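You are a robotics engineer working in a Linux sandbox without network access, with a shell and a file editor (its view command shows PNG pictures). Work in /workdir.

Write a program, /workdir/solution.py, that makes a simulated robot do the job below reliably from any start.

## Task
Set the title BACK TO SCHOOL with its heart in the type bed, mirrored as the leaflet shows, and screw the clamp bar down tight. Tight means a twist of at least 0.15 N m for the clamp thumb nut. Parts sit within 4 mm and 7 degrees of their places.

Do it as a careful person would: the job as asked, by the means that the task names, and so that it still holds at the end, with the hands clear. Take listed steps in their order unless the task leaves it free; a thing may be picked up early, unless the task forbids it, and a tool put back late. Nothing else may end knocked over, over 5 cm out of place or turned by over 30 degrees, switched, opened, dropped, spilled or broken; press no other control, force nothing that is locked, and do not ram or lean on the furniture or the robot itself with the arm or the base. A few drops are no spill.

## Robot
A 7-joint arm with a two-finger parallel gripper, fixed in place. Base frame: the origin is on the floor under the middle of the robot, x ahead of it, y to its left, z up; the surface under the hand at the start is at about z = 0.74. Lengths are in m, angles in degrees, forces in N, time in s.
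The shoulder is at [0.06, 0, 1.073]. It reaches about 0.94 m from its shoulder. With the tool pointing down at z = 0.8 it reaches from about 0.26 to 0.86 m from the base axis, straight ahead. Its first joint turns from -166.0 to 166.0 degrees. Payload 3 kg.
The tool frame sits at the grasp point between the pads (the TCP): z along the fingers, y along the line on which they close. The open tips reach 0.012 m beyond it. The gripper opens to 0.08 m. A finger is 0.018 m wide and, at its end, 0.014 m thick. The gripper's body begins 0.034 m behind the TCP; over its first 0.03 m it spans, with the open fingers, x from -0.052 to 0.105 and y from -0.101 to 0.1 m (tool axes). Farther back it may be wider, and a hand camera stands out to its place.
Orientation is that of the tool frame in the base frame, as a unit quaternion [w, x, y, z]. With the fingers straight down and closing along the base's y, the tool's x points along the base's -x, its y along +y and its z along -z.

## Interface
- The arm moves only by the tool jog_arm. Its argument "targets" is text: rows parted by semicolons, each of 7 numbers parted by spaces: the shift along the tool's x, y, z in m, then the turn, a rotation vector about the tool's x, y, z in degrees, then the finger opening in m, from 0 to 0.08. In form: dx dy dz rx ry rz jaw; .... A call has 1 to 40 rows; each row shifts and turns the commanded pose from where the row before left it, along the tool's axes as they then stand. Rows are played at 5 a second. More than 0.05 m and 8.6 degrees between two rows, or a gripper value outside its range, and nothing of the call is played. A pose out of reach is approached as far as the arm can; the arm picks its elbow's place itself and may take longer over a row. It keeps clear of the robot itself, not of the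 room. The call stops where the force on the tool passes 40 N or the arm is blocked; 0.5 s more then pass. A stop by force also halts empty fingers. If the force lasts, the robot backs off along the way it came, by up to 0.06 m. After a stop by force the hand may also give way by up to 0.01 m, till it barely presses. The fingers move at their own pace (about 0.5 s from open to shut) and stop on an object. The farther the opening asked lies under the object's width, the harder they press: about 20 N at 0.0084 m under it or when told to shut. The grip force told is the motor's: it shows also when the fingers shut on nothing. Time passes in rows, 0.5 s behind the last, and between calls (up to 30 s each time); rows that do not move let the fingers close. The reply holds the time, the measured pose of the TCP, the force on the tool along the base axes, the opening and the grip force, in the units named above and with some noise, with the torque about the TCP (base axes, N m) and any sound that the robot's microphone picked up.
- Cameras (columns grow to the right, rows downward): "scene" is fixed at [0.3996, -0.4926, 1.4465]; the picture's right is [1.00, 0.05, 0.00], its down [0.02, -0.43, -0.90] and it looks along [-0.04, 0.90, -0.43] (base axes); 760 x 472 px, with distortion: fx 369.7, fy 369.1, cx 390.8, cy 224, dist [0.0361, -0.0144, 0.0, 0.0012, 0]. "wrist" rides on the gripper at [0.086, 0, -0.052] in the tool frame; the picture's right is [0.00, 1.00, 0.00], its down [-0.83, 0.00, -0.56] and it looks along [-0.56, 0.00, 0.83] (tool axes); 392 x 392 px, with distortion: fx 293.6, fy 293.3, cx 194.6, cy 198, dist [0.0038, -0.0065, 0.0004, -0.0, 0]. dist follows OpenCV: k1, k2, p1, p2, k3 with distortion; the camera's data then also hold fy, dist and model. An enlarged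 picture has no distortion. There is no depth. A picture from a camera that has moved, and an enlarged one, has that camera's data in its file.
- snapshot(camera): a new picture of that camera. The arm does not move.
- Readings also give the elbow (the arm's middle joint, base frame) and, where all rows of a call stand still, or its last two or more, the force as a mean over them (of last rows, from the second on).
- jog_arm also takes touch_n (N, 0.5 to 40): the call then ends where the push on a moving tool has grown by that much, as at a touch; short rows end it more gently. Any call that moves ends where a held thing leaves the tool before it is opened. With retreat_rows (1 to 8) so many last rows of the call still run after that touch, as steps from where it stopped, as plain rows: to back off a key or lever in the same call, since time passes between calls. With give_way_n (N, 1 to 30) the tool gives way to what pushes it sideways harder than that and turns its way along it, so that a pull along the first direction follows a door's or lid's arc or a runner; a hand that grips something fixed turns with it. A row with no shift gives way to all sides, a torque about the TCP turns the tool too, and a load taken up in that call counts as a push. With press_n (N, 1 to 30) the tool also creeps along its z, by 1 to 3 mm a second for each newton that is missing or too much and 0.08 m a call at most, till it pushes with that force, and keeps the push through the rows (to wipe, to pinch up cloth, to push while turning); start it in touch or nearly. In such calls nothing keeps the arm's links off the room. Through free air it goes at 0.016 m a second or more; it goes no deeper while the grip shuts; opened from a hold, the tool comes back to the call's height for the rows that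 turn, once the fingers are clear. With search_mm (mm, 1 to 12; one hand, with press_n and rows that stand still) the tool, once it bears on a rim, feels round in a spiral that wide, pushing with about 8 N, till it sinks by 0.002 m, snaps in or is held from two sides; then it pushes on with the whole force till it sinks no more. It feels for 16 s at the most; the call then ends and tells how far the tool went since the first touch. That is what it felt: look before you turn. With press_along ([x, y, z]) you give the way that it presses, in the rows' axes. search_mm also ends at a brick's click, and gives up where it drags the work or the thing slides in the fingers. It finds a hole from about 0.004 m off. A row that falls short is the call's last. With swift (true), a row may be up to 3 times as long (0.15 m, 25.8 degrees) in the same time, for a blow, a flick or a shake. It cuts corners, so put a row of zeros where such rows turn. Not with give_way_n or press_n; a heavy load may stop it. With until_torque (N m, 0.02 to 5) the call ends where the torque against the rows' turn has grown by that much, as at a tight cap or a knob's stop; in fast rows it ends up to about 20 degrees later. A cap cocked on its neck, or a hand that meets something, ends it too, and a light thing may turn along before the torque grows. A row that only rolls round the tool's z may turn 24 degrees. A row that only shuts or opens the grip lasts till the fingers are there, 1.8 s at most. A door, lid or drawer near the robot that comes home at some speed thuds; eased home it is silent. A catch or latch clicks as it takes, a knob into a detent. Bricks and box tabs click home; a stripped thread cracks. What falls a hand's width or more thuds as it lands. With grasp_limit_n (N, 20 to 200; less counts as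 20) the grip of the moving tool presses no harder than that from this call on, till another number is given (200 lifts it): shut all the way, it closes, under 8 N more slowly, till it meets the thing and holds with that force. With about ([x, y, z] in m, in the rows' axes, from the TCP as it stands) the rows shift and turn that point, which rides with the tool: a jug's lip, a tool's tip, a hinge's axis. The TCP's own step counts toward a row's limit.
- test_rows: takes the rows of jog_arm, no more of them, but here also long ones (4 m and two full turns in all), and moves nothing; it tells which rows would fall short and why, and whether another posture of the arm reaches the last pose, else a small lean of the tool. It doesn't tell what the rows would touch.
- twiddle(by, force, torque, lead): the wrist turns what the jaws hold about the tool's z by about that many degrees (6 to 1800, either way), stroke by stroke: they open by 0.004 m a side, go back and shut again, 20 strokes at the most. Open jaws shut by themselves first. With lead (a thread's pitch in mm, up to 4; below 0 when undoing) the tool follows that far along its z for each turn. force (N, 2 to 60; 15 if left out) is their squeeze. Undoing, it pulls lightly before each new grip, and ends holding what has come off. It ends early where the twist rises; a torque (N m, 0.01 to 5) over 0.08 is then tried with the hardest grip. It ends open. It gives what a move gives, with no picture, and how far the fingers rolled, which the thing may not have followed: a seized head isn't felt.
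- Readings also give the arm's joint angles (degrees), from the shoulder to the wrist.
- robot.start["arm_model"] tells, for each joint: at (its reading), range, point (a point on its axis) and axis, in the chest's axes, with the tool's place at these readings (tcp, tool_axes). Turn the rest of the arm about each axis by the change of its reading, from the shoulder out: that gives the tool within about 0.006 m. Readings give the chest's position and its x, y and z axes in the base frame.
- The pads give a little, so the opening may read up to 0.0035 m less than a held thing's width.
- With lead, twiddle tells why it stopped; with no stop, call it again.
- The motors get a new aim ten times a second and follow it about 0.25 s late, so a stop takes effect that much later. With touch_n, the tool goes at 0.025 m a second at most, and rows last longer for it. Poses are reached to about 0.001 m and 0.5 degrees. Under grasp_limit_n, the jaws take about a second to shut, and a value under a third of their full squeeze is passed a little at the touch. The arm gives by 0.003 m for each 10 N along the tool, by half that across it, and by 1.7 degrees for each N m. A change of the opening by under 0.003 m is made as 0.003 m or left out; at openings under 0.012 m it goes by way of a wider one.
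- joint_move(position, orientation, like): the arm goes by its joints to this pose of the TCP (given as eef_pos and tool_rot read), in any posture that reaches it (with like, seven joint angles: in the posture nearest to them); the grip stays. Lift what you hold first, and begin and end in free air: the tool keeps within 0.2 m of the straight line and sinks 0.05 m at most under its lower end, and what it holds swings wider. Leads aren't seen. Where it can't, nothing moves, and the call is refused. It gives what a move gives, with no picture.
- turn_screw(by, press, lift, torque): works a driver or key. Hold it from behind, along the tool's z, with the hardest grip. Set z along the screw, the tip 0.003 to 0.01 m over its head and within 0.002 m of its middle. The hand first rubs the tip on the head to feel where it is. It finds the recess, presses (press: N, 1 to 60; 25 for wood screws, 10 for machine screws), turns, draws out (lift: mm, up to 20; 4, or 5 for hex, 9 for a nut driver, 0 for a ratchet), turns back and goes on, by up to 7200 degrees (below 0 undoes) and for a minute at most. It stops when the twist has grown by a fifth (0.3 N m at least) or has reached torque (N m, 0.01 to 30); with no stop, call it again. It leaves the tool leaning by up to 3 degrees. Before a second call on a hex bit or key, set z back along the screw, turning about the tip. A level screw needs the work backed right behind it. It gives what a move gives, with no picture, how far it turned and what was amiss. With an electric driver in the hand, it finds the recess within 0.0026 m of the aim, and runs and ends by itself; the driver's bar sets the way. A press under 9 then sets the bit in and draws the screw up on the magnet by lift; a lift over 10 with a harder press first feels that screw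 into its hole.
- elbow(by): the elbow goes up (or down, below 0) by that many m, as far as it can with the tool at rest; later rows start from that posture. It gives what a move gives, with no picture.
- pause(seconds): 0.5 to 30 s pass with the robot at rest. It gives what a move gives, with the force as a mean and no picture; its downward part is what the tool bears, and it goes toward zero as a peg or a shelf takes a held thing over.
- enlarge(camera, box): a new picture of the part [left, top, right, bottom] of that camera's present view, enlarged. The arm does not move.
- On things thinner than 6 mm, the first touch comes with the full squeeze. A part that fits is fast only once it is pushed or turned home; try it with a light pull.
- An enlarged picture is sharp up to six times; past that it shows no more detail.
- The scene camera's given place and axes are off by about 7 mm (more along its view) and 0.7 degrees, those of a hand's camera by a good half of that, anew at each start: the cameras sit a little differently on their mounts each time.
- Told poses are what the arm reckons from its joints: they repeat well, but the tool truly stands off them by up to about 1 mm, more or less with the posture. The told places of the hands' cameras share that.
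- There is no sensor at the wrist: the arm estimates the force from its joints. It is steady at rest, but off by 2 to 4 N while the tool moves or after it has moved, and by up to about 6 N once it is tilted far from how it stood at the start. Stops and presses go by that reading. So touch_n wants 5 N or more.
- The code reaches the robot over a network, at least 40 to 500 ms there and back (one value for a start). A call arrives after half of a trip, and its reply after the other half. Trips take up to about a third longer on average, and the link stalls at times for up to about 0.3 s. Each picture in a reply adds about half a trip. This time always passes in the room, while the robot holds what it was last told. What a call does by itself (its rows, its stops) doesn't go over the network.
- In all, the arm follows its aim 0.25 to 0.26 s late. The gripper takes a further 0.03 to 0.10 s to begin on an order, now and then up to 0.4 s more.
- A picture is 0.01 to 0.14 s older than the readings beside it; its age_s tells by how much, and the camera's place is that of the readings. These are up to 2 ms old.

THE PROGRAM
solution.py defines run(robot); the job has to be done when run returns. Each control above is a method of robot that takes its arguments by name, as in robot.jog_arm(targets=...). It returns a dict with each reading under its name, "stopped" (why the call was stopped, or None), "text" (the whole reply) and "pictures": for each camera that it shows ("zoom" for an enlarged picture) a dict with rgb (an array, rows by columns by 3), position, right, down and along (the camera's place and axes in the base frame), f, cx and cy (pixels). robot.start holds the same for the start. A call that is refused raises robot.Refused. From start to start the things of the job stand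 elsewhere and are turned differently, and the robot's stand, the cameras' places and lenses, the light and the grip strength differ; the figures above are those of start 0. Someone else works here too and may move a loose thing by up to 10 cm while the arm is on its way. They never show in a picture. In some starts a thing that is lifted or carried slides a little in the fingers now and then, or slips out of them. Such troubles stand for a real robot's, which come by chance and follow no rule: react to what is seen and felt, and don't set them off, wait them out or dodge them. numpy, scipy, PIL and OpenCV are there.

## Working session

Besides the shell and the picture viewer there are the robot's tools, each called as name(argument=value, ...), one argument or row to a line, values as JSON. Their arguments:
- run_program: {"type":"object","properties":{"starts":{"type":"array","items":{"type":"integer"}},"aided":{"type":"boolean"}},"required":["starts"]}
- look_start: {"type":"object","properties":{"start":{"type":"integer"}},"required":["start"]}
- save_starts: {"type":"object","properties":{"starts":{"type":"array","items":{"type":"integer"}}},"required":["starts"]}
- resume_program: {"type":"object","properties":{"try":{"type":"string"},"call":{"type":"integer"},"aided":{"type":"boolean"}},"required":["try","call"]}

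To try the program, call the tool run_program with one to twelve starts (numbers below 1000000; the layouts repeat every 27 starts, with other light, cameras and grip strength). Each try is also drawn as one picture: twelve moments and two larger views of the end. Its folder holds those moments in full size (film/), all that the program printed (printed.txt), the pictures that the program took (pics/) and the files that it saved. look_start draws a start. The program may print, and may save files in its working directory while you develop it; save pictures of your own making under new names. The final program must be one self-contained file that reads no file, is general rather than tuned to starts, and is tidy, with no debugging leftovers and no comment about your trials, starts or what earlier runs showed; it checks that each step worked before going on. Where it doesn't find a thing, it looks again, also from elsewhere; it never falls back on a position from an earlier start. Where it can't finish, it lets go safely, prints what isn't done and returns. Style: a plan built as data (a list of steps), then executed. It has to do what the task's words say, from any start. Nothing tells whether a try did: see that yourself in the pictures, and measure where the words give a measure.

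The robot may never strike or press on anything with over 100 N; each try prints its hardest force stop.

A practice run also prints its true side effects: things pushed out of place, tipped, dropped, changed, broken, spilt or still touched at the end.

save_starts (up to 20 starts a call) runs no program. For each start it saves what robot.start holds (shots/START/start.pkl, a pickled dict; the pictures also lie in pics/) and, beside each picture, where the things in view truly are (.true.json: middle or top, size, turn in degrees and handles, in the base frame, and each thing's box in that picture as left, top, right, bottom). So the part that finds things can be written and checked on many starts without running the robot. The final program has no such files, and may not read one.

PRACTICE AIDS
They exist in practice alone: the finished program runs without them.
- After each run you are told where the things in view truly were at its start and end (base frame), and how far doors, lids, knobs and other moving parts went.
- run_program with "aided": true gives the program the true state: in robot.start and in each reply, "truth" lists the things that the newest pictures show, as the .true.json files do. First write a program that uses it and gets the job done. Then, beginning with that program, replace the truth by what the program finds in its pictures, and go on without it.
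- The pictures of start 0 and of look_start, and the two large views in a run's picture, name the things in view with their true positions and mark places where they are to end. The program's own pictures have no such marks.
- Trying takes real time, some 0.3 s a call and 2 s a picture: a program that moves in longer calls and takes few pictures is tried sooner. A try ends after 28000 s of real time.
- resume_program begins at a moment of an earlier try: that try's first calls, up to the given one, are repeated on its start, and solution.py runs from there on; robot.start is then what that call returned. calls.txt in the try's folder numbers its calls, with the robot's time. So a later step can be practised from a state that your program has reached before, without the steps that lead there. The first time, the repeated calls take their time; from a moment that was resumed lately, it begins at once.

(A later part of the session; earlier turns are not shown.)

```bash
cd /workdir && cat src/55_bench.py src/60_looking.py
```

```text
# --------------------------------------------------------------------------------------
# What stands where on the bench, and where the hand has room
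# --------------------------------------------------------------------------------------


@dataclass
class Grasp:
    tool: np.ndarray
    part: np.ndarray
    pinch: Pinch
    opening: float
    ready: bool  # whether the part can be put in its place from this grasp


def within_reach(tool, spare=0):
    return (stretch(tool) < LONGEST_STRETCH - 0.01 * spare and abs(wrist_roll(tool)) < 155 - 15 * spare
            and norm((tool[:3, 3] - SHOULDER)[:2]) > NEAREST - 0.05)


def set_down_lean(up):
    """How to lean the tool so that a held part's up (in the tool's axes) stands as upright as it can."""
    wanted = np.degrees(np.arctan2(up[0], -up[2]))
    pitch = np.clip(wanted, *PITCH_RANGE)
    if abs(wanted) > 125:  # what was on its head has to get past its tipping point
        pitch += 7 * np.sign(wanted)
    roll = np.clip(np.degrees(np.arcsin(np.clip(up[1], -1, 1))), -8, 8)
    return turn(X, -roll) @ turn(Y, pitch)


def leaning_grips(thing):
    """Tool rotations in which the pads can take a thing as it lies, each with a cost."""
    for twin, pinch, (roll, skew) in itertools.product(thing.shape.twins, thing.shape.pinches, thing.shape.misfits):
        part = thing.pose @ twin
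        for closing in np.outer((1, -1), part[:3, :3] @ pinch.axis):
            slope = 90 - angle_between(closing, Z)
            level = pointing_down(heading(closing) - 90 + skew) @ turn(X, roll - slope)
            if abs(level[2, 1]) > 0.4:
                continue
            for pitch in range(PITCH_RANGE[0], PITCH_RANGE[1] + 1, 5):
                rotation = level @ turn(Y, pitch)
                up = part[:3, :3] @ thing.shape.up(part) @ rotation
                left = angle_between(set_down_lean(up) @ up, -Z)
                cost = (abs(pitch) + abs(slope)) / 40 + abs(roll) / 6 + abs(skew) / 8 + abs(pinch.centre[0]) / 0.02
                yield cost + max(0, left - 10) / 5, part, pinch, rotation


def deepest_grip(part, pinch, rotation, floor):
    """The tool pose of this rotation whose pads cover most of both faces, or None if they cover too little."""
    centre = apply(part, pinch.centre)
    x, z = MM * np.arange(-14, 14.1, 1.0), MM * np.arange(-22, 4.1, 0.5)

    def covered(points, margin):
        local = (apply(part, points) - centre) @ rotation
        across = np.abs(local[:, 0] - x[:, None]) < (9 + margin) * MM
        along = np.abs(local[:, 2] - z[:, None] - 2.5 * MM) < (8.5 + margin) * MM
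        return across.astype(float) @ along.T

    area = np.minimum(*(covered(face, -0.5) for face in pinch.faces)) * (covered(pinch.keep_off, 2.5) == 0)
    tips = np.vstack([box_corners(*box) for box in finger_boxes(pinch.width + 0.008)])
    heights = centre[2] + x[:, None] * rotation[2, 0] + z * rotation[2, 2] + (tips @ rotation[2]).min() - floor
    score = np.minimum(area, 190) * (heights > 0) + 8 * np.minimum(heights / MM, 3) - 0.5 * np.abs(x / MM)[:, None]
    i, k = np.unravel_index(score.argmax(), score.shape)
    if area[i, k] < 30 or heights[i, k] <= 0:
        return None
    return pose_of(centre + rotation @ [x[i], 0, z[k]], rotation)


class Bench:
    def __init__(self, mat):
        self.mat = mat
        self.things = []

    def loose(self, shape):
        return [thing for thing in self.things if thing.shape is shape and not thing.placed]

    @property
    def bed(self):
        return next(iter(self.loose(BED)), None)

    def move_bed(self, pose):
        change = pose @ inv(self.bed.pose)
        for thing in self.things:
            if thing.placed or thing.shape is BED:
                thing.pose = change @ thing.pose
        self.things = [thing for thing in self.things
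                       if thing.placed or not any(other.placed for other in self.standing_with(thing))]

    def bed_load(self, pose):
        """The boxes of what has been put in the bed, were the bed to stand at this pose."""
        return [box for thing in self.things if thing.placed
                for box in thing.shape.at(pose @ inv(self.bed.pose) @ thing.pose, 1.5 * MM)]

    def standing_with(self, thing):
        """The other small things that are thought to stand in the same spot."""
        return [other for other in self.things if other is not thing and norm(other.middle - thing.middle) < 0.013
                and not {thing.shape, other.shape} & {BED, BAR}]

    def forget(self, *gone):
        self.things = [thing for thing in self.things if thing not in gone]

    def fixtures(self):
        return [(self.mat @ pose_of(origin, turn(X, lean)), np.array(low), np.array(high))
                for origin, lean, low, high in KEEP_OUT.values()]

    def mat_rim(self):
        return [(self.mat, ends[0] - 4 * MM, ends[1] + 4 * MM) for ends, _, _ in box_edges(*MAT.boxes[0])]

    def boxes(self, but=(), margin=0.0):
        return [box for thing in self.things if thing not in but for box in thing.shape.at(thing.pose, margin)]

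    def floor(self, point):
        """The point of the table, the mat or the bed that lies under a point."""
        height = TABLE
        for pose, low, high in MAT.at(self.mat) + (self.bed.boxes[:1] if self.bed else []):
            x, y, _ = apply(inv(pose), point)
            if low[0] < x < high[0] and low[1] < y < high[1]:
                height = apply(pose, [x, y, high[2]])[2]
        return np.array([point[0], point[1], height])

    def on_bed(self, thing):
        return bool(self.floor(thing.middle)[2] > TABLE + 2 * MAT_TOP * MM)

    def ground(self, thing, eye, within=0.0):
        """Slides a thing along the line of sight on to the floor, if it seems to be under it or this near over it."""
        thing.pose = levelled(thing.pose, 1.2 if thing.shape is BAR else 7)
        over = thing.corners[:, 2].min() - min(self.floor(corner)[2] for corner in thing.corners)
        if over < within:
            ray = thing.middle - eye
            thing.pose = shifted(thing.pose, -ray * over / ray[2])
        return thing

    def laid_flat(self, shape, pose):
        """The pose in which a flat thing comes to lie there: on the mat, on the table or across the mat's edge."""
        level = pose_of([*pose[:2, 3], TABLE], turn(Z, heading(pose[:3, 0])))
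        rim, _ = along_lines([ends for ends, a, b in box_edges(*shape.boxes[0]) if (a + b)[2] < 0], MM)
        on_mat = box_distance(apply(inv(self.mat) @ level, rim)[:, :2], *MAT.boxes[0, :, :2]) == 0
        slope_x, slope_y, rise = linprog(Z, -(rim + Z), -MAT_TOP * MM * on_mat, bounds=(None, None)).x
        return level @ pose_of(rise * Z, swing(Z, np.array([-slope_x, -slope_y, 1])))

    def in_work_area(self, point):
        return box_distance(apply(inv(self.mat), point)[:2], *WORK_AREA) == 0

    def room(self, tool, opening, but=()):
        """By how much the fingers and the hand clear everything, beyond the hand's safety margin."""
        sunk = shifted(self.mat, -1.5 * MM * Z)
        ground = MAT.at(sunk) + [(sunk, np.array([-1, -1, -0.1]), np.array([1, 1, 0]))]
        fingers, hand = [(tool, *box) for box in finger_boxes(opening)], HAND.at(tool, 3.5 * MM)
        gaps = box_gaps(fingers + hand, ground + self.fixtures() + self.boxes(but))
        gaps[:, :len(ground)] *= 100
        return min(gaps.min(), self.berth(tool))

    def berth(self, tool):
        """By how much the hand clears the fixtures on its way in."""
        return box_gaps(HAND_COMING.at(tool), self.fixtures()).min()

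    def grasps(self, thing, ready_grips, tool_now):
        """Ways to take a thing, best first: those that let it go straight to its place, then leaning ones."""
        def has_failed(rotation):
            return any(norm(rotation - snag) < 0.4 for snag in thing.snags)

        def effort(rotation):
            tool = pose_of(thing.middle, rotation)
            roll = abs(wrist_roll(tool) - wrist_roll(tool_now))
            cramped = np.clip(1 - self.berth(tool) / 0.015, 0, 1)
            failures_in_line = sum(abs(rotation[:, 1] @ snag[:, 1]) > 0.6 for snag in thing.snags)
            return roll / 300 + 0.7 * cramped + 1.5 * failures_in_line + 10 * has_failed(rotation)

        def with_room(tool, part, pinch, ready):
            if tool is not None and within_reach(tool):
                width = 2 * np.abs(apply(inv(tool) @ part, pinch.faces)[..., 1]).max()
                for gap in (6 * MM, 3.5 * MM, 1.8 * MM):
                    opening = width + 2 * gap
                    hand = [(tool, *box) for box in finger_boxes(opening)] + HAND.at(tool)
                    if (box_gaps(hand, thing.shape.at(part)).min() > 0.5 * MM
                            and self.room(tool, opening, [thing]) > gap / 3):
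                        return [Grasp(tool, part, pinch, opening, ready)]
            return []

        straight = [(cost + effort((thing.pose @ twin @ grip)[:3, :3]), thing.pose @ twin, grip)
                    for twin in thing.shape.twins for cost, grip in ready_grips]
        for _, part, grip in sorted(straight, key=lambda option: option[0]):
            if not has_failed((part @ grip)[:3, :3]):
                yield from with_room(part @ grip, part, thing.shape.pinches[0], True)
        floor = max(thing.corners[:, 2].min(), self.floor(thing.middle)[2])
        leaning = [(cost + effort(rotation), part, pinch, rotation)
                   for cost, part, pinch, rotation in leaning_grips(thing)
                   if stretch(pose_of(apply(part, pinch.centre), rotation)) < LONGEST_STRETCH + 0.012]
        for _, part, pinch, rotation in sorted(leaning, key=lambda option: option[0]):
            yield from with_room(deepest_grip(part, pinch, rotation, floor), part, pinch, False)

    def in_the_way(self, thing):
        """The boxes that a thing may run into when it is pushed along the floor."""
        step_up = MAT.at(self.mat) if self.floor(thing.middle)[2] == TABLE else []
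        return self.boxes([thing]) + self.fixtures() + step_up

    def toppled(self, bar):
        """Whether the bar lies on its side or back with nothing under it."""
        half_height = abs(BAR.up(bar.pose) @ np.ptp(BAR.corners, axis=0)) / 2
        return (bar.pose[2, 2] < 0.7 and not BAR.askew(bar.pose)
                and bar.middle[2] < self.floor(bar.middle)[2] + half_height + 3 * MM)

    def rolls(self, bar, opening):
        """Paths of the tool on which one pad lifts the bar over an edge, a quarter turn toward lying upright."""
        ground = self.floor(bar.middle)
        if ground[2] == TABLE:  # only the mat grips the edge
            return
        width, height = np.multiply((2 * BAR_HALF[1], BAR_TOP), MM)[::1 if BAR.up(bar.pose)[2] else -1]
        low = height - 3 * MM
        high = np.hypot(width, low)
        stations = ((-5 * MM, low), (3 * MM, low), (4 * (high - low), high), (4 * (high - low) + 6 * MM, high))
        for side, facing_way in itertools.product((90, -90), repeat=2):
            ahead = heading(bar.pose[:3, 0]) + side
            way = turn(Z, ahead) @ X
            first = ground + (opening - width) / 2 * way + (FINGERTIP - 1) * MM * Z
            path = [pose_of(first + push * way + rise * Z, pointing_down(ahead + facing_way))
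                    for push, rise in stations]
            swept = [box for k in range(4) for box in BAR.at(shifted(bar.pose, 0.016 * k * way))]
            if (way @ bar.pose[:3, 2] < 0.5 and box_gaps(swept, self.in_the_way(bar)).min() > 0
                    and all(within_reach(tool) and self.room(tool, opening, [bar]) > MM for tool in path)):
                yield path

    def drags(self, thing):
        """Tool poses with the shut fingertips on top of a thing, each with a shift that gets it more room."""
        def gaps(shift):
            return box_gaps(thing.shape.at(shifted(thing.pose, shift)), others).min(0)

        def crowding(shift):
            return np.square(np.maximum(0.025 - gaps(shift), 0)).sum()

        others = self.boxes([thing, self.bed]) + self.bed.boxes[self.on_bed(thing):] + self.fixtures()
        kept, shifts = np.minimum(gaps(0 * X) - MM, MM), []
        for angle in range(0, 360, 15):
            steps = [5 * k * MM * self.bed.pose[:3, :3] @ turn(Z, angle) @ X for k in range(1, 7)]
            shifts += itertools.takewhile(lambda shift: (gaps(shift) > kept).all(), steps)
        shifts.sort(key=lambda shift: crowding(shift) + 0.1 * shift @ shift)
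        lines = [ends for box in thing.shape.boxes for ends, _, _ in box_edges(*box)]
        outline = apply(thing.pose, along_lines(lines, MM)[0])
        offsets = sorted(itertools.product(np.arange(-12, 13, 4) * MM, repeat=2), key=norm)
        for shift, offset, yaw in itertools.product(shifts[:3], offsets, range(0, 360, 90)):
            tool = pose_of(thing.middle, self.bed.pose[:3, :3] @ pointing_down(yaw)) @ pose_of([*offset, 0])
            local = apply(inv(tool), outline)
            under = local[(np.abs(local[:, :2]) < (8 * MM, 13 * MM)).all(1), 2]
            tool = backed_off(tool, (FINGERTIP - 2) * MM - under.min(initial=0))
            path = [shifted(tool, share * shift) for share in np.linspace(0, 1, 4)]
            if under.min(initial=0) < -4 * MM and all(within_reach(pose) and self.room(pose, 0, [thing]) > 0
                                                      for pose in path):
                yield tool, shift

    def rakes(self, thing, opening):
        """Tool poses with the fingertips behind a thing, each with the one in which they have drawn it nearer."""
        def gaps(shift):
            return box_gaps(thing.shape.at(shifted(thing.pose, shift)), others).min(0)

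        ground, fingers = self.floor(thing.middle), Fingers(opening)
        others = self.in_the_way(thing)
        outward = bearing(thing.middle)
        outward += np.clip(wrap(heading(thing.pose[:3, 1]) - outward, 90), -15, 15)
        kept = np.minimum(gaps(0 * X) - MM, 5 * MM)
        for aside, swivel in sorted(itertools.product(range(-45, 46, 15), (0, 20, -20)), key=norm):
            way, pull = turn(Z, outward + aside) @ X, 0.0
            while pull < 0.07 and (gaps(-(pull + 5 * MM) * way) > kept).all():
                pull += 5 * MM
            for pitch, beyond in itertools.product(range(20, PITCH_RANGE[1] + 1, 5), np.arange(0, 0.05, 0.002)):
                rotation = pointing_down(outward + aside + 180, pitch) @ turn(Z, swivel)
                tool = fingers.resting(rotation, ground + beyond * way + 3 * MM * Z)
                end = shifted(tool, -(pull + 8 * MM) * way)
                if (pull and within_reach(tool) and self.room(tool, opening) > 4 * MM
                        and all(self.room(between(tool, end, k / 4), opening, [thing]) > 0 for k in range(1, 5))):
                    yield tool, end

    def resting_places(self, thing, grip, opening, tool_now, next_grips):
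        """Tool poses that stand a held thing on a free, level spot, handy for one of the next grips; nearest first."""
< truncated lines 273-304 >
...------------------------------


class Looker:
    """Takes the hand camera around the bench and keeps track of what it finds."""

    def __init__(self, robot):
        self.robot, self.arm = robot, Arm(robot)
        self.bench = None
        self.held, self.grip = None, None  # what the fingers hold, and the tool's pose in its frame
        self.surveys = 0

    def way_to(self, goal, *beyond):
        """The lowest route to a pose that is clear and within reach, with the poses beyond it; or None."""
        others = self.bench.fixtures() + self.bench.boxes([self.held])

        def clear(tool):
            load = self.held.shape.at(tool @ inv(self.grip)) if self.held else []
            fingers = [(tool, *box) for box in finger_boxes(self.arm.opening)]
            return box_gaps(fingers + HAND.at(tool) + load, others).min() > 0.012

        for height in TABLE + np.array([0.08, 0.13, 0.2, 0.3]):
            route = self.arm.route(goal, height)
            if all(clear(between(a, b, share)) for a, b in zip(route, route[1:-1]) for share in (0.25, 0.5, 0.75, 1)):
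                return route if self.arm.reaches(route + list(beyond)) else None
        return None

    def go(self, *goals, **options):
        stopped = self.arm.move(*goals, **{"step": 0.025 if self.held else 0.04, "rest": 2, **options})
        if stopped:
            raise Setback(f"the arm was stopped ({stopped})")

    def travel(self, *choices):
        """Goes to the first of these poses that there is a way to."""
        for goal in filter(within_reach, choices):
            route = self.way_to(goal)
            if route:
                return self.go(*route)
        raise Setback("the hand finds no clear way")

    def face(self, target, distance, yaw, slant):
        self.travel(*(viewpoint(target, distance, yaw + swivel, slant + more)
                      for swivel in (0, wrap(bearing(target) - yaw)) for more in (0, 8, 16, 24)))

    def calibrate(self):
        """Finds how the hand camera sits on its mount from where it sees the fingertips."""
        self.arm.set_jaw(0.05)
        opening = self.arm.opening
        views = [self.arm.look(apply(self.arm.pose, [0, side * (opening / 2 + 0.008), -0.002]), 0.023)
                 for side in (-1, 1)]
        for view in views:
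            view.pose, view.screens = CAMERA_MOUNT, []
        guesses = [pose_of(np.multiply(shift, MM)) for shift in itertools.product(range(-9, 10, 4), repeat=3)]
        pose, support = best_fit(views, Fingers(opening), guesses, (4, 4, 4, 0.4, 0.4, 0.4),
                                 (2, 1.2, 0.7, 0.4, 0.2, 0.1))
        note("calib", md(pose), support)  # DEV
        if support < 0.65:
            self.go(shifted(self.arm.aim, [0.03, 0, 0.03]))
            raise Setback("the fingertips do not stand out in the hand camera's picture")
        self.arm.correction = inv(pose @ CAMERA_MOUNT) @ CAMERA_MOUNT

    def locate_mat(self):
        height, width = self.robot.start["pictures"]["scene"]["rgb"].shape[:2]
        mat = find_mat(View(self.robot.enlarge(camera="scene", box=[0, 0, width, height])["pictures"]["zoom"]))
        if mat is None:
            self.go(shifted(self.arm.aim, 0.08 * Z))
            raise Setback("the cutting mat is not in sight")
        self.bench = Bench(mat)
        views = []
        for x in sorted((-0.22, 0.22), key=lambda x: norm(apply(mat, x * X) - self.arm.pose[:3, 3])):
            self.face(apply(mat, [x, -0.08, 0]), 0.42, heading(mat[:3, 1]), 12)
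            views.append(self.arm.look())
        guesses = [mat @ pose_of(x * MM * X) for x in range(-120, 121, 30)]  # the scene camera may miss one end
        mat, support = best_fit(views, MAT, guesses, (20, 20, 0.01, 0.001, 0.001, 3), (20, 12, 6, 3, 1.5))
        note("mat", md(inv(self.bench.mat) @ mat), support)  # DEV
        if support < 0.5:
            raise Setback("the hand camera does not find the mat's edges")
        self.bench.mat = mat
        self.arm.cast += np.median(np.concatenate([view.warmth[view.teal] for view in views])) + 0.04

    def survey(self):
        """Looks over the whole work area, each time from somewhat different places."""
        bench = self.bench
        bench.things = [thing for thing in bench.things if thing.placed or thing in (self.held, bench.bed)]
        aside = 0.04 * np.sin(2.0 * self.surveys)
        self.surveys += 1
        side = np.sign(apply(inv(bench.mat), self.arm.pose[:3, 3])[0])
        views = []
        for x, y in ((1, -0.22), (0, -0.22), (-1, -0.22), (-1, 0.05), (0, 0.05), (1, 0.05)):
            target = apply(bench.mat, [0.3 * side * x + aside, y + aside / 2, 0])
            self.face(target, 0.38, heading(bench.mat[:3, 1]) + 500 * aside, 10 + 10 * (y > 0))
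            views.append(self.glance())
        self.find_bed(views)
        self.find_bar(views)

    def find_bed(self, views):
        """Looks for the bed where it was and anywhere else in these views."""
        bench, bed = self.bench, self.bench.bed
        guesses = [bench.laid_flat(BED, guess @ way) for guess in steel_places(views, BED, bench.mat, bench.fixtures())
                   for way in (np.eye(4), HALF_TURN)] + [thing.pose for thing in bench.loose(BED)]
        if any(thing.placed for thing in bench.things):
            guesses = [guess for guess in guesses if guess[:3, 0] @ bed.pose[:3, 0] > 0]
        fits = [fit_steel([view.behind(bench.bed_load(guess)) for view in views], BED, guess, ROUGH_FIT)
                for guess in guesses]
        best = max(fits, key=lambda fit: fit.match, default=None)
        note("steel", [round(f.match, 2) for f in fits], best)  # DEV
        if best and best.match > 0.45 and not bed:
            bench.things.append(best)
        elif best and best.match > 0.45 and np.abs(best.corners - bed.corners).max() > 5 * MM:
            bench.move_bed(best.pose)

    def find_bar(self, views):
        """Looks for the bar anywhere in these views, unless it is known where it is."""
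        bench = self.bench
        if any(thing.shape is BAR for thing in bench.things):
            return
        skip = bench.fixtures() + [box for bed in bench.loose(BED) for box in BED.at(bed.pose, 3 * MM)]
        fits = [fit_steel(views, BAR, guess, ROUGH_FIT)
                for place in steel_places(views, BAR, bench.mat, skip) for guess in BAR.rolled(place)]
        best = max(fits, key=lambda fit: fit.match, default=None)
        note("steel", [round(f.match, 2) for f in fits], best)  # DEV
        if best and best.match > FAIR_MATCH:
            bench.things.append(bench.ground(best, best.middle + Z))

    def side_view(self, thing, distance):
        """Looks at the whole of the bed or the bar from its long side."""
        outward = bearing(thing.middle) + 20
        self.face(thing.middle, distance, outward + wrap(heading(thing.pose[:3, 1]) - outward, 180), 25)
        return self.glance()

    def look(self, points=None, margin=0.0):
        view = self.arm.look(points, margin)
        return view.behind(self.held.shape.at(view.tool @ inv(self.grip), 2 * MM)) if self.held else view

    def glance(self):
        """Takes in the whole view, and brings what is known of the small things up to date."""
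        view = self.look()
        self.forget_missing(view)
        self.name_new(view)
        return view

    def forget_missing(self, view):
        bench = self.bench
        for thing in list(bench.things):
            if thing.placed or thing is self.held or thing.shape in (BED, BAR, REST):
                continue
            plain = view.shows(thing.corners).all() and view.behind(bench.boxes([thing])).shows(thing.middle)[0]
            if plain and view.warm[view.outline(thing.boxes)].mean() < 0.25:
                note("gone", thing)  # DEV
                bench.forget(thing)

    def name_new(self, view):
        """Enters what stands at each red, brass or wooden patch (of so many square mm) that nothing known explains."""
        bench = self.bench
        wood = view.wood & ~view.outline(bench.mat_rim())
        for mask, least in ((view.red, 12), (view.brass, 80), (wood, 60)):
            for blob in blobs(mask & ~view.outline(view.screens), 4):
                seed = view.onto_plane(blob.mean(0), (TABLE + 0.018) * Z)
                pixel = view.scale(seed) * MM
                if len(blob) < least * pixel**2 or not self.in_plain_sight(view, seed):
                    continue
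                fresh = view.warm & ~view.outline(bench.boxes([self.held, bench.bed, *bench.loose(REST)], 4 * MM))
                if fresh[blob[:, 1], blob[:, 0]].mean() < 0.5:
                    continue
                near = np.argwhere(fresh)[:, ::-1]
                near = near[norm(near - blob.mean(0), axis=1) < 22 * pixel]
                small = mask is wood and len(near) < 330 * pixel**2
                ground = bench.floor(view.onto_plane(near.mean(0), bench.floor(seed) + (4 if small else 10) * MM * Z))
                if not small and self.in_plain_sight(view, ground + 12 * MM * Z):
                    self.add(self.identify(ground))
                elif small and ground[2] > TABLE:
                    self.add(Thing(REST, pose_of(ground, bench.mat[:3, :3])))

    def in_plain_sight(self, view, point):
        around = np.vstack([along_circle(point + rise * MM * Z, 18 * MM, 8)[0] for rise in (-8, 8)])
        return (self.bench.in_work_area(point) and view.scale(point) > 500 and unit(view.eye - point)[2] > 0.5
                and view.shows(around).all() and view.behind(self.bench.fixtures()).shows(point)[0])

    def close_up(self, point, thing=None):
        """An enlarged picture of what stands at a point, with the blocks and nuts around it screened off."""
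        around = [other for other in self.bench.things if isinstance(other.shape, (Block, Nut))
                  and other not in (thing, self.held) and norm(other.middle - point) > 0.013]
        return self.look(point, 0.032).behind([box for other in around for box in other.boxes])

    def identify(self, ground):
        view = self.close_up(ground + 0.012 * Z)
        over = view.outline(LUMP.at(pose_of(ground))) & ~view.outline(view.screens)
        if view.brass[over].sum() > 80 * (view.scale(ground) * MM) ** 2 > 2 * view.red[over].sum():
            thing = recognise_nut(view, ground)
        else:
            thing = recognise_block(view, ground, BLOCKS.values())
        note("identify", thing)  # DEV
        if thing.match > FAIR_MATCH and norm(thing.middle - ground) < 0.04:
            return self.bench.ground(thing, view.eye)
        return Thing(LUMP, pose_of(ground), 0.0, legible=False)

    def add(self, new):
        """Enters a thing in place of what was thought to stand there."""
        same = [thing for thing in self.bench.standing_with(new) if thing is not self.held]
        if not any(thing.placed for thing in same) and not (same and new.shape is REST):
            self.bench.forget(*same)
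            self.bench.things.append(new)

    def examine(self, thing, side_views):
        """Measures a thing from close by, and the bar in side views as well; tells whether it is still there."""
        wide = self.glance()
        if thing not in self.bench.things:
            return False
        if thing.shape is BAR:
            views = [view.behind(self.bench.boxes([thing, self.bench.bed])) for view in side_views + [wide]]
            seen = max((fit_steel(views, BAR, shifted(guess, rise * MM * Z), ROUGH_FIT + FINE_FIT)
                        for guess in BAR.rolled(thing.pose) for rise in (-6, 0, 6)), key=lambda fit: fit.match)
        else:
            view, ground = self.close_up(thing.middle, thing), self.bench.floor(thing.middle)
            if thing.shape is NUT:
                seen = max(fit_nut(view, thing.pose), recognise_nut(view, ground), key=lambda fit: fit.match)
            else:
                seen = polish(view, fit_block(view, thing.shape, thing.pose))
                if seen.match < GOOD_MATCH or not thing.legible:
                    seen = max(seen, recognise_block(view, ground, BLOCKS.values()), key=lambda fit: fit.match)
                seen = reread(view, seen)
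        note("examine", seen, md(inv(thing.pose) @ seen.pose))  # DEV
        if seen.match < FAIR_MATCH:
            self.bench.forget(thing)
            return False
        thing.shape, thing.pose, thing.legible = seen.shape, levelled(seen.pose, 1.2), seen.legible
        if thing.shape in (BAR, NUT):
            self.bench.ground(thing, wide.eye, 3 * MM)
        if thing.shape is not BAR:
            self.find_rests(view, thing)
        return True

    def find_rests(self, view, thing):
        """Enters the wooden rests that stand so near a thing that only a close-up tells them from it."""
        bench = self.bench
        known = view.outline(bench.boxes([thing], 4 * MM) + view.screens + bench.mat_rim()).astype(np.uint8)
        cv2.fillConvexPoly(known, cv2.convexHull(view.project(thing.corners).astype(np.int32)), 1)
        pixel = view.scale(thing.middle) * MM
        warm = ((view.wood | view.red) & (view.redness > 0.05) & (known == 0)).astype(np.uint8)
        for blob in blobs(cv2.morphologyEx(warm, cv2.MORPH_OPEN, np.ones((int(2.5 * pixel) | 1,) * 2)), 25 * pixel**2):
            ground = bench.floor(view.onto_plane(blob.mean(0), bench.floor(thing.middle) + 6 * MM * Z))
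            if ground[2] > TABLE and len(blob) < 300 * pixel**2 and not view.red[blob[:, 1], blob[:, 0]].any():
                note("rest beside", thing, ground * 1000)  # DEV
                bench.things.append(Thing(REST, pose_of(ground, bench.mat[:3, :3])))

    def find(self, shape):
        """The nearest loose thing that is, or may be, of this shape; looks further afield until there is one."""
        def candidates():
            sure = [thing for thing in self.bench.loose(shape) if thing.legible]
            unread = [thing for thing in self.bench.things if isinstance(thing.shape, Block) and not thing.legible]
            if not isinstance(shape, Block):
                return sure
            return list(filter(self.bench.on_bed, unread)) or sure or self.bench.loose(shape) or unread

        for search in (self.look_around, self.visit_lumps, self.survey, self.visit_lumps):
            if not candidates():
                search()
        if not candidates():
            raise Setback(f"the {shape.name} is nowhere to be seen")
        return min(candidates(), key=lambda thing: norm(thing.middle - self.bench.bed.middle))

    def look_around(self):
        """Looks down, from higher up, on the place under the hand."""
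        below = self.bench.floor(self.arm.pose[:3, 3])
        self.face(below, 0.33, bearing(below), 12)
        self.find_bar([self.glance()])

    def visit_lumps(self):
        for lump in self.bench.loose(LUMP):
            self.face(lump.middle, 0.2, bearing(lump.middle) + 50, 25)
            self.bench.forget(lump)
            self.glance()
```

```bash
cd /workdir && sed -n 268,301p src/55_bench.py; cat src/70_handling.py
```

```text
                        and all(self.room(between(tool, end, k / 4), opening, [thing]) > 0 for k in range(1, 5))):
                    yield tool, end

    def resting_places(self, thing, grip, opening, tool_now, next_grips):
        """Tool poses that stand a held thing on a free, level spot, handy for one of the next grips; nearest first."""
        def level(part, spot):
            around = [corner + 0.02 * unit(corner - spot) for corner in apply(part, thing.shape.corners)]
            return all(abs(self.floor(point)[2] - spot[2]) < 3 * MM for point in around)

        def handy(part):
            if thing.shape is BAR and part[2, 2] < 0.7:
                thing.pose = part
                return any(self.rolls(thing, JAW_ROLLING))
            tools = [levelled(part, 45) @ twin @ next_grip for twin in thing.shape.twins for next_grip in next_grips]
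            return part[2, 2] < 0.7 or not tools or any(
                within_reach(tool, spare=1) and self.room(tool, 0.04, [thing]) > 2 * MM for tool in tools)

        lean, yaw = set_down_lean(thing.shape.up(tool_now @ inv(grip)) @ grip[:3, :3]), lean_and_yaw(tool_now)[1]
        others, fingertips = self.fixtures() + self.boxes([thing]), Fingers(opening).corners
        spots = [self.floor(apply(self.mat, [x, y, 0]))
                 for x in np.arange(-0.36, 0.31, 0.02) for y in np.arange(-0.33, 0.1, 0.02)]
        spots = [spot for spot in spots if 0.45 < norm((spot - SHOULDER)[:2]) < 0.75]
        options = sorted(itertools.product(spots, range(-150, 181, 30)),
                         key=lambda option: norm((option[0] - tool_now[:3, 3])[:2]) + abs(option[1]) / 700)
        for margin, (spot, swivel) in itertools.product((0.035, 0.02, 0.008), options):
            part = thing.shape.resting(pointing_down(yaw + swivel) @ lean @ grip[:3, :3].T, spot)
            tool = part @ grip
            lowest = min(apply(tool, fingertips)[:, 2].min(), apply(tool, HAND.corners)[:, 2].min() - 7 * MM)
            tool = shifted(tool, max(0.0, spot[2] - lowest) * Z)
            if (within_reach(tool) and box_gaps(thing.shape.at(part), others).min() > margin and level(part, spot)
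                    and self.room(tool, opening, [thing]) > 0 and handy(part)):
                yield tool


# --------------------------------------------------------------------------------------
# Picking things up and bringing them to the bed
# --------------------------------------------------------------------------------------


class Handler(Looker):
    """Takes hold of parts in a way that lets them go to their place."""

    def plan_grasp(self, thing, ready_grips):
        for grasp in itertools.islice(self.bench.grasps(thing, ready_grips, self.arm.pose), 12):
            route = self.way_to(backed_off(grasp.tool, APPROACH), grasp.tool)
            if route:
                note("grasp", grasp.ready, md(inv(grasp.part) @ grasp.tool)[:3], grasp.tool[2, :3], grasp.opening, stretch(grasp.tool))  # DEV
                return grasp, route
        return None, None

    def fetch(self, shape, ready_grips):
        """Takes a part of this shape in one of these grips, standing it somewhere handier first if need be."""
        for _ in range(8):
            if self.held:
                self.set_down([grip for _, grip in ready_grips])
            thing = self.find(shape)
            side_views = [self.side_view(thing, 0.27)] if shape is BAR else []
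            grasp, route = self.plan_grasp(thing, ready_grips * thing.legible)
            if grasp:
                self.go(*route, jaw=JAW_LOOKING)
            else:
                self.face(thing.middle, 0.24, bearing(thing.middle), 25)
            if not self.examine(thing, side_views):
                self.look_around()
            elif shape is BAR and self.bench.toppled(thing) and self.roll_over(thing):
                continue
            elif thing.shape is shape or not thing.legible:
                grasp, route = self.plan_grasp(thing, ready_grips * thing.legible)
                if not grasp:
                    if self.drag(thing) or self.rake(thing):
                        continue
                    raise Setback(f"there is no room or reach to take the {thing.shape.name}")
                off = to_twist(inv(self.arm.pose) @ route[-1])
                if norm(off[:3]) > 0.02 or norm(off[3:]) > np.radians(12):
                    self.go(*route)
                self.pick(thing, grasp)
                if grasp.ready:
                    return
        raise Setback(f"the {shape.name} could not be brought into the hand")

    def drag(self, thing):
        """Rests the shut fingers on a thing that is hemmed in and slides it clear; tells whether there was a way."""
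        for tool, shift in itertools.islice(self.bench.drags(thing), 6):
            route = self.way_to(backed_off(tool, 0.03), tool, shifted(tool, shift))
            if route:
                self.go(*route)
                self.arm.set_jaw(0)
                self.arm.move(backed_off(tool, -3 * MM), step=2 * MM, touch_n=5, free=False)
                note("drag", thing, shift * 1000, md(inv(tool) @ self.arm.pose), self.arm.reading["ft_force"])  # DEV
                pressed = backed_off(self.arm.aim, -MM)
                self.arm.move(pressed, shifted(pressed, shift), step=2 * MM, touch_n=12, free=False)
                note("dragged", md(inv(tool) @ self.arm.pose), self.arm.reading["ft_force"])  # DEV
                self.open_and_leave(0)
                self.lose(thing)
                return True
        return False

    def lose(self, thing):
        """Looks, with the fingers out of the way, for where a thing has got to."""
        self.bench.forget(thing)
        self.arm.set_jaw(JAW_LOOKING)
        self.look_around()

    def rake(self, thing):
        """Reaches over a thing that lies too far off and draws it nearer; tells whether there was a way."""
        for tool, end in itertools.islice(self.bench.rakes(thing, JAW_RAKING), 6):
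            route = self.way_to(backed_off(tool, 0.05), tool, end)
            if route:
                note("rake", md(tool)[:3], tool[2, :3], md(inv(tool) @ end), stretch(tool))  # DEV
                self.go(*route)
                self.reach_in(tool, JAW_RAKING)
                self.arm.move(end, step=4 * MM, touch_n=14)
                drawn = (self.arm.pose - tool)[:3, 3] * [1, 1, 0]
                thing.pose = shifted(thing.pose, unit(drawn) * max(0.0, norm(drawn) - 9 * MM))
                self.go(between(self.arm.aim, tool, 0.15))
                self.open_and_leave(0)
                return True
        return False

    def roll_over(self, bar):
        """Tips a bar that lies on its side or back on to its next face; tells whether there was room for that."""
        for path in self.bench.rolls(bar, JAW_ROLLING):
            route = self.way_to(backed_off(path[0], APPROACH), *path)
            if route:
                self.go(*route)
                self.reach_in(path[0], JAW_ROLLING)
                self.go(*path[1:], step=0.012)
                note("roll", md(path[0]), md(inv(path[-1]) @ self.arm.pose), self.arm.reading["ft_force"])  # DEV
                self.open_and_leave(0)
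                self.bench.forget(bar)
                return True
        return False

    def reach_in(self, tool, opening, shortfall=2 * MM):
        """Slides the open fingers down around something, stopping at a touch."""
        self.go(backed_off(tool, 0.03), jaw=opening, step=5 * MM, touch_n=10)
        self.arm.move(tool, step=4 * MM, touch_n=8)
        if to_twist(inv(self.arm.pose) @ tool)[2] > shortfall:
            self.go(backed_off(tool, APPROACH))
            raise Setback("the fingers met something on their way in")

    def open_and_leave(self, gap):
        """Opens the fingers by so much on each side and draws them back."""
        self.arm.set_jaw(self.arm.opening + 2 * gap)
        self.go(backed_off(self.arm.aim, 0.02), step=5 * MM, rest=0)
        self.go(backed_off(self.arm.aim, 0.035))

    def pick(self, thing, grasp):
        thing.snags += (grasp.tool[:3, :3],)
        self.reach_in(grasp.tool, grasp.opening, shortfall=(2 if grasp.ready else 4) * MM)
        self.arm.set_jaw(0)
        note("shut", self.arm.opening, grasp.pinch.width, self.arm.reading["grip_force"], md(inv(grasp.tool) @ self.arm.pose))  # DEV
        excess = (self.arm.opening - grasp.pinch.width) / MM
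        if excess < (-4.5 if thing.legible else -10) or (grasp.ready and excess > 2):
            self.arm.set_jaw(grasp.opening)
            self.go(backed_off(grasp.tool, APPROACH))
            raise Setback(f"the fingers did not shut on the {thing.shape.name}")
        thing.snags = ()
        part = inv(self.arm.pose) @ grasp.part
        centre, axis = apply(part, grasp.pinch.centre), part[:3, :3] @ grasp.pinch.axis
        if self.arm.opening < grasp.pinch.width + 0.5 * MM:
            part = pose_of(centre * [1, 0, 1], swing(axis, np.sign(axis[1]) * Y)) @ shifted(part, -centre)
        self.held, self.grip = thing, inv(part)
        self.go(shifted(backed_off(self.arm.aim, 0.01), 0.025 * Z), step=0.01)

    def release(self, gap):
        thing, self.held = self.held, None
        thing.pose = self.arm.pose @ inv(self.grip)
        self.open_and_leave(gap)
        return thing

    def set_down(self, next_grips=()):
        """Stands the held thing on a free spot, turned so that it can be taken in one of these grips."""
        places = self.bench.resting_places(self.held, self.grip, self.arm.opening + 0.012, self.arm.pose, next_grips)
        for tool in itertools.islice(places, 12):
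            route = self.way_to(shifted(tool, 0.015 * Z), tool)
            if route:
                note("set down", md(tool)[:3], tool[2, :3])  # DEV
                self.go(*route)
                self.arm.move(shifted(tool, -4 * MM * Z), step=1.5 * MM, touch_n=6)
                note("down", md(inv(tool) @ self.arm.pose), self.arm.reading["stopped"], self.arm.reading["ft_force"])  # DEV
                thing = self.release(6 * MM)
                if thing.pose[2, 2] > 0.7:
                    upright = swing(thing.pose[:3, 2], Z) @ thing.pose[:3, :3]
                    thing.pose = thing.shape.resting(upright, self.bench.floor(thing.middle))
                return
        raise Setback(f"there is no free spot for the {self.held.shape.name}")

    def recover(self):
        """Empties the hand after a setback, and looks again at what may have been the trouble."""
        if self.bench is None:
            return
        if self.arm.pose[2, 3] < TABLE + 0.075:
            self.arm.move(backed_off(self.arm.aim, 0.035), step=6 * MM)
        if self.held and self.arm.opening < 6 * MM:
            slipped, self.held = self.held, None
            self.lose(slipped)
        elif self.held:
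            self.set_down()
            self.study_bed()

    def stand_clear(self):
        """Leaves the hand empty, open and well above the work."""
        if self.held:
            self.arm.move(shifted(self.arm.aim, (TABLE - self.arm.aim[2, 3]) * Z), step=3 * MM, touch_n=7)
            self.release(4 * MM)
        self.go(shifted(self.arm.aim, max(0.0, TABLE + 0.18 - self.arm.aim[2, 3]) * Z))
        self.arm.set_jaw(JAW_OPEN)

    def ready_grips(self, place, offset, choices):
        """Of the grips (cost, yaw) at this offset, those in which the hand reaches a place in the bed."""
        grips = [(cost, pose_of(np.multiply(offset, MM), pointing_down(yaw))) for cost, yaw in choices]
        return [(cost, grip) for cost, grip in grips if abs(wrist_roll(self.bench.bed.pose @ place @ grip)) < 145]

    def handiest(self, place, grip):
        """A place in the bed or its half turn, whichever leaves the wrist more room."""
        return min(place, place @ HALF_TURN, key=lambda pose: abs(wrist_roll(self.bench.bed.pose @ pose @ grip)))

    def measure_bed(self):
        """Fits the bed anew from where the hand is; tells whether it still stood where it was thought to."""
        bench, bed = self.bench, self.bench.bed
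        view = self.look().behind(bench.boxes([bed, self.held], 1.5 * MM))
        pose, support = fit_edges([view], BED, bed.pose, (3, 3, 2, 0.05, 0.05, 1), (1.5, 0.9, 0.5, 0.3, 0.2))
        note("bed", md(inv(bed.pose) @ pose), support)  # DEV
        if support > 0.5:
            bench.move_bed(pose)
            return True
        self.study_bed()
        return False

    def study_bed(self):
        """Finds the bed again from higher up, and measures how it lies from its long side."""
        bench = self.bench
        if bench.bed is None:
            self.survey()
        if bench.bed is None:
            raise Setback("the type bed is nowhere to be seen")
        self.find_bed([self.side_view(bench.bed, 0.38)])
        view = self.side_view(bench.bed, 0.24).behind(bench.boxes([bench.bed, self.held], 1.5 * MM))
        ways = (np.eye(4), HALF_TURN)[:1 if any(thing.placed for thing in bench.things) else 2]
        rough = [fit_steel([view], BED, bench.bed.pose @ way, ROUGH_FIT[1:]).pose for way in ways]
        pose, support = best_fit([view], BED, rough, (3, 3, 1.5, 0.7, 0.7, 1), FINE_FIT)
        note("study", md(inv(bench.bed.pose) @ pose), md(inv(bench.laid_flat(BED, pose)) @ pose), support)  # DEV
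        if support < 0.55:
            self.survey()
            raise Setback("the type bed is not where it was")
        flat = angle_between(bench.laid_flat(BED, pose)[:3, 2], Z) < 0.1
        bench.move_bed(levelled(pose, 0.9 * flat))

    def measure_grip(self):
        """Sees how the held part really sits between the fingers."""
        shape = self.held.shape
        part = self.arm.pose @ inv(self.grip)
        view = self.arm.look(None if shape is BAR else apply(part, shape.middle), 0.026)
        slips = [(x, 0, 0) for x in (0, 3, -3, 7, -7)] + [(0, 4, 0), (0, 0, 8), (0, 0, -8)]
        guesses = [view.tool @ pose_of([x * MM, 0, z * MM], turn(Y, pitch)) @ inv(self.grip) for x, z, pitch in slips]
        spreads = (1.5, 0.9, 0.5, 0.3, 0.2, 0.12)
        pose, support = best_fit([view], shape, guesses, (4, 1, 4, 1, 6, 1), spreads)
        if shape is BAR:  # seen from above it tells little of its height, so a slip has to show clearly
            unslipped = fit_edges([view], BAR, guesses[0], (4, 1, 0.01, 0.01, 0.001, 1), spreads)
            if unslipped[1] > support - 0.03:
                pose, support = unslipped
        note("in hand", md(self.grip @ inv(view.tool) @ pose), support, self.arm.opening)  # DEV
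        if support < 0.53:
            raise Setback(f"the {shape.name} has shifted in the fingers")
        self.grip = inv(pose) @ view.tool

    def tool_for(self, place, rise=0.0):
        """The tool pose that puts the held part so many mm over a place in the bed."""
        return self.bench.bed.pose @ shifted(place, rise * MM * Z) @ self.grip

    def held_in_bed(self, tool=None):
        return inv(self.bench.bed.pose) @ (self.arm.pose if tool is None else tool) @ inv(self.grip)

    def bring(self, place, rise):
        """Carries the held part to over its place, and measures both from there."""
        for _ in range(3):
            self.travel(self.tool_for(place, rise))
            if self.measure_bed():
                return self.measure_grip()
        raise Setback("the bed cannot be made out from above it")

    def line_up(self, place, rise, points, tolerance):
        """Stops so many mm over a place, these points of the part (mm) being within a tolerance (x, y) of theirs."""
        def miss(tool):
            off = apply(inv(place) @ self.held_in_bed(tool), np.multiply(points, MM)) / MM - points
            return np.abs(off[:, :2] / tolerance).max()

        self.go(self.tool_for(place, rise), step=5 * MM, touch_n=8)
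        if not self.arm.settle(self.tool_for(place, rise), miss):
            raise Setback("the arm does not come to rest in line")

    def lower(self, place, rise):
        """Lowers the held part to so many mm over its place, or to a touch; returns how high it then is."""
        self.arm.move(self.tool_for(place, rise), step=1.2 * MM, touch_n=6, free=False)
        note("lower", rise, md(inv(place) @ self.held_in_bed()), self.arm.reading["ft_force"])  # DEV
        if self.arm.opening < 6 * MM:
            raise Setback(f"the {self.held.shape.name} has slipped out")
        return (inv(place) @ self.held_in_bed())[2, 3] / MM
```

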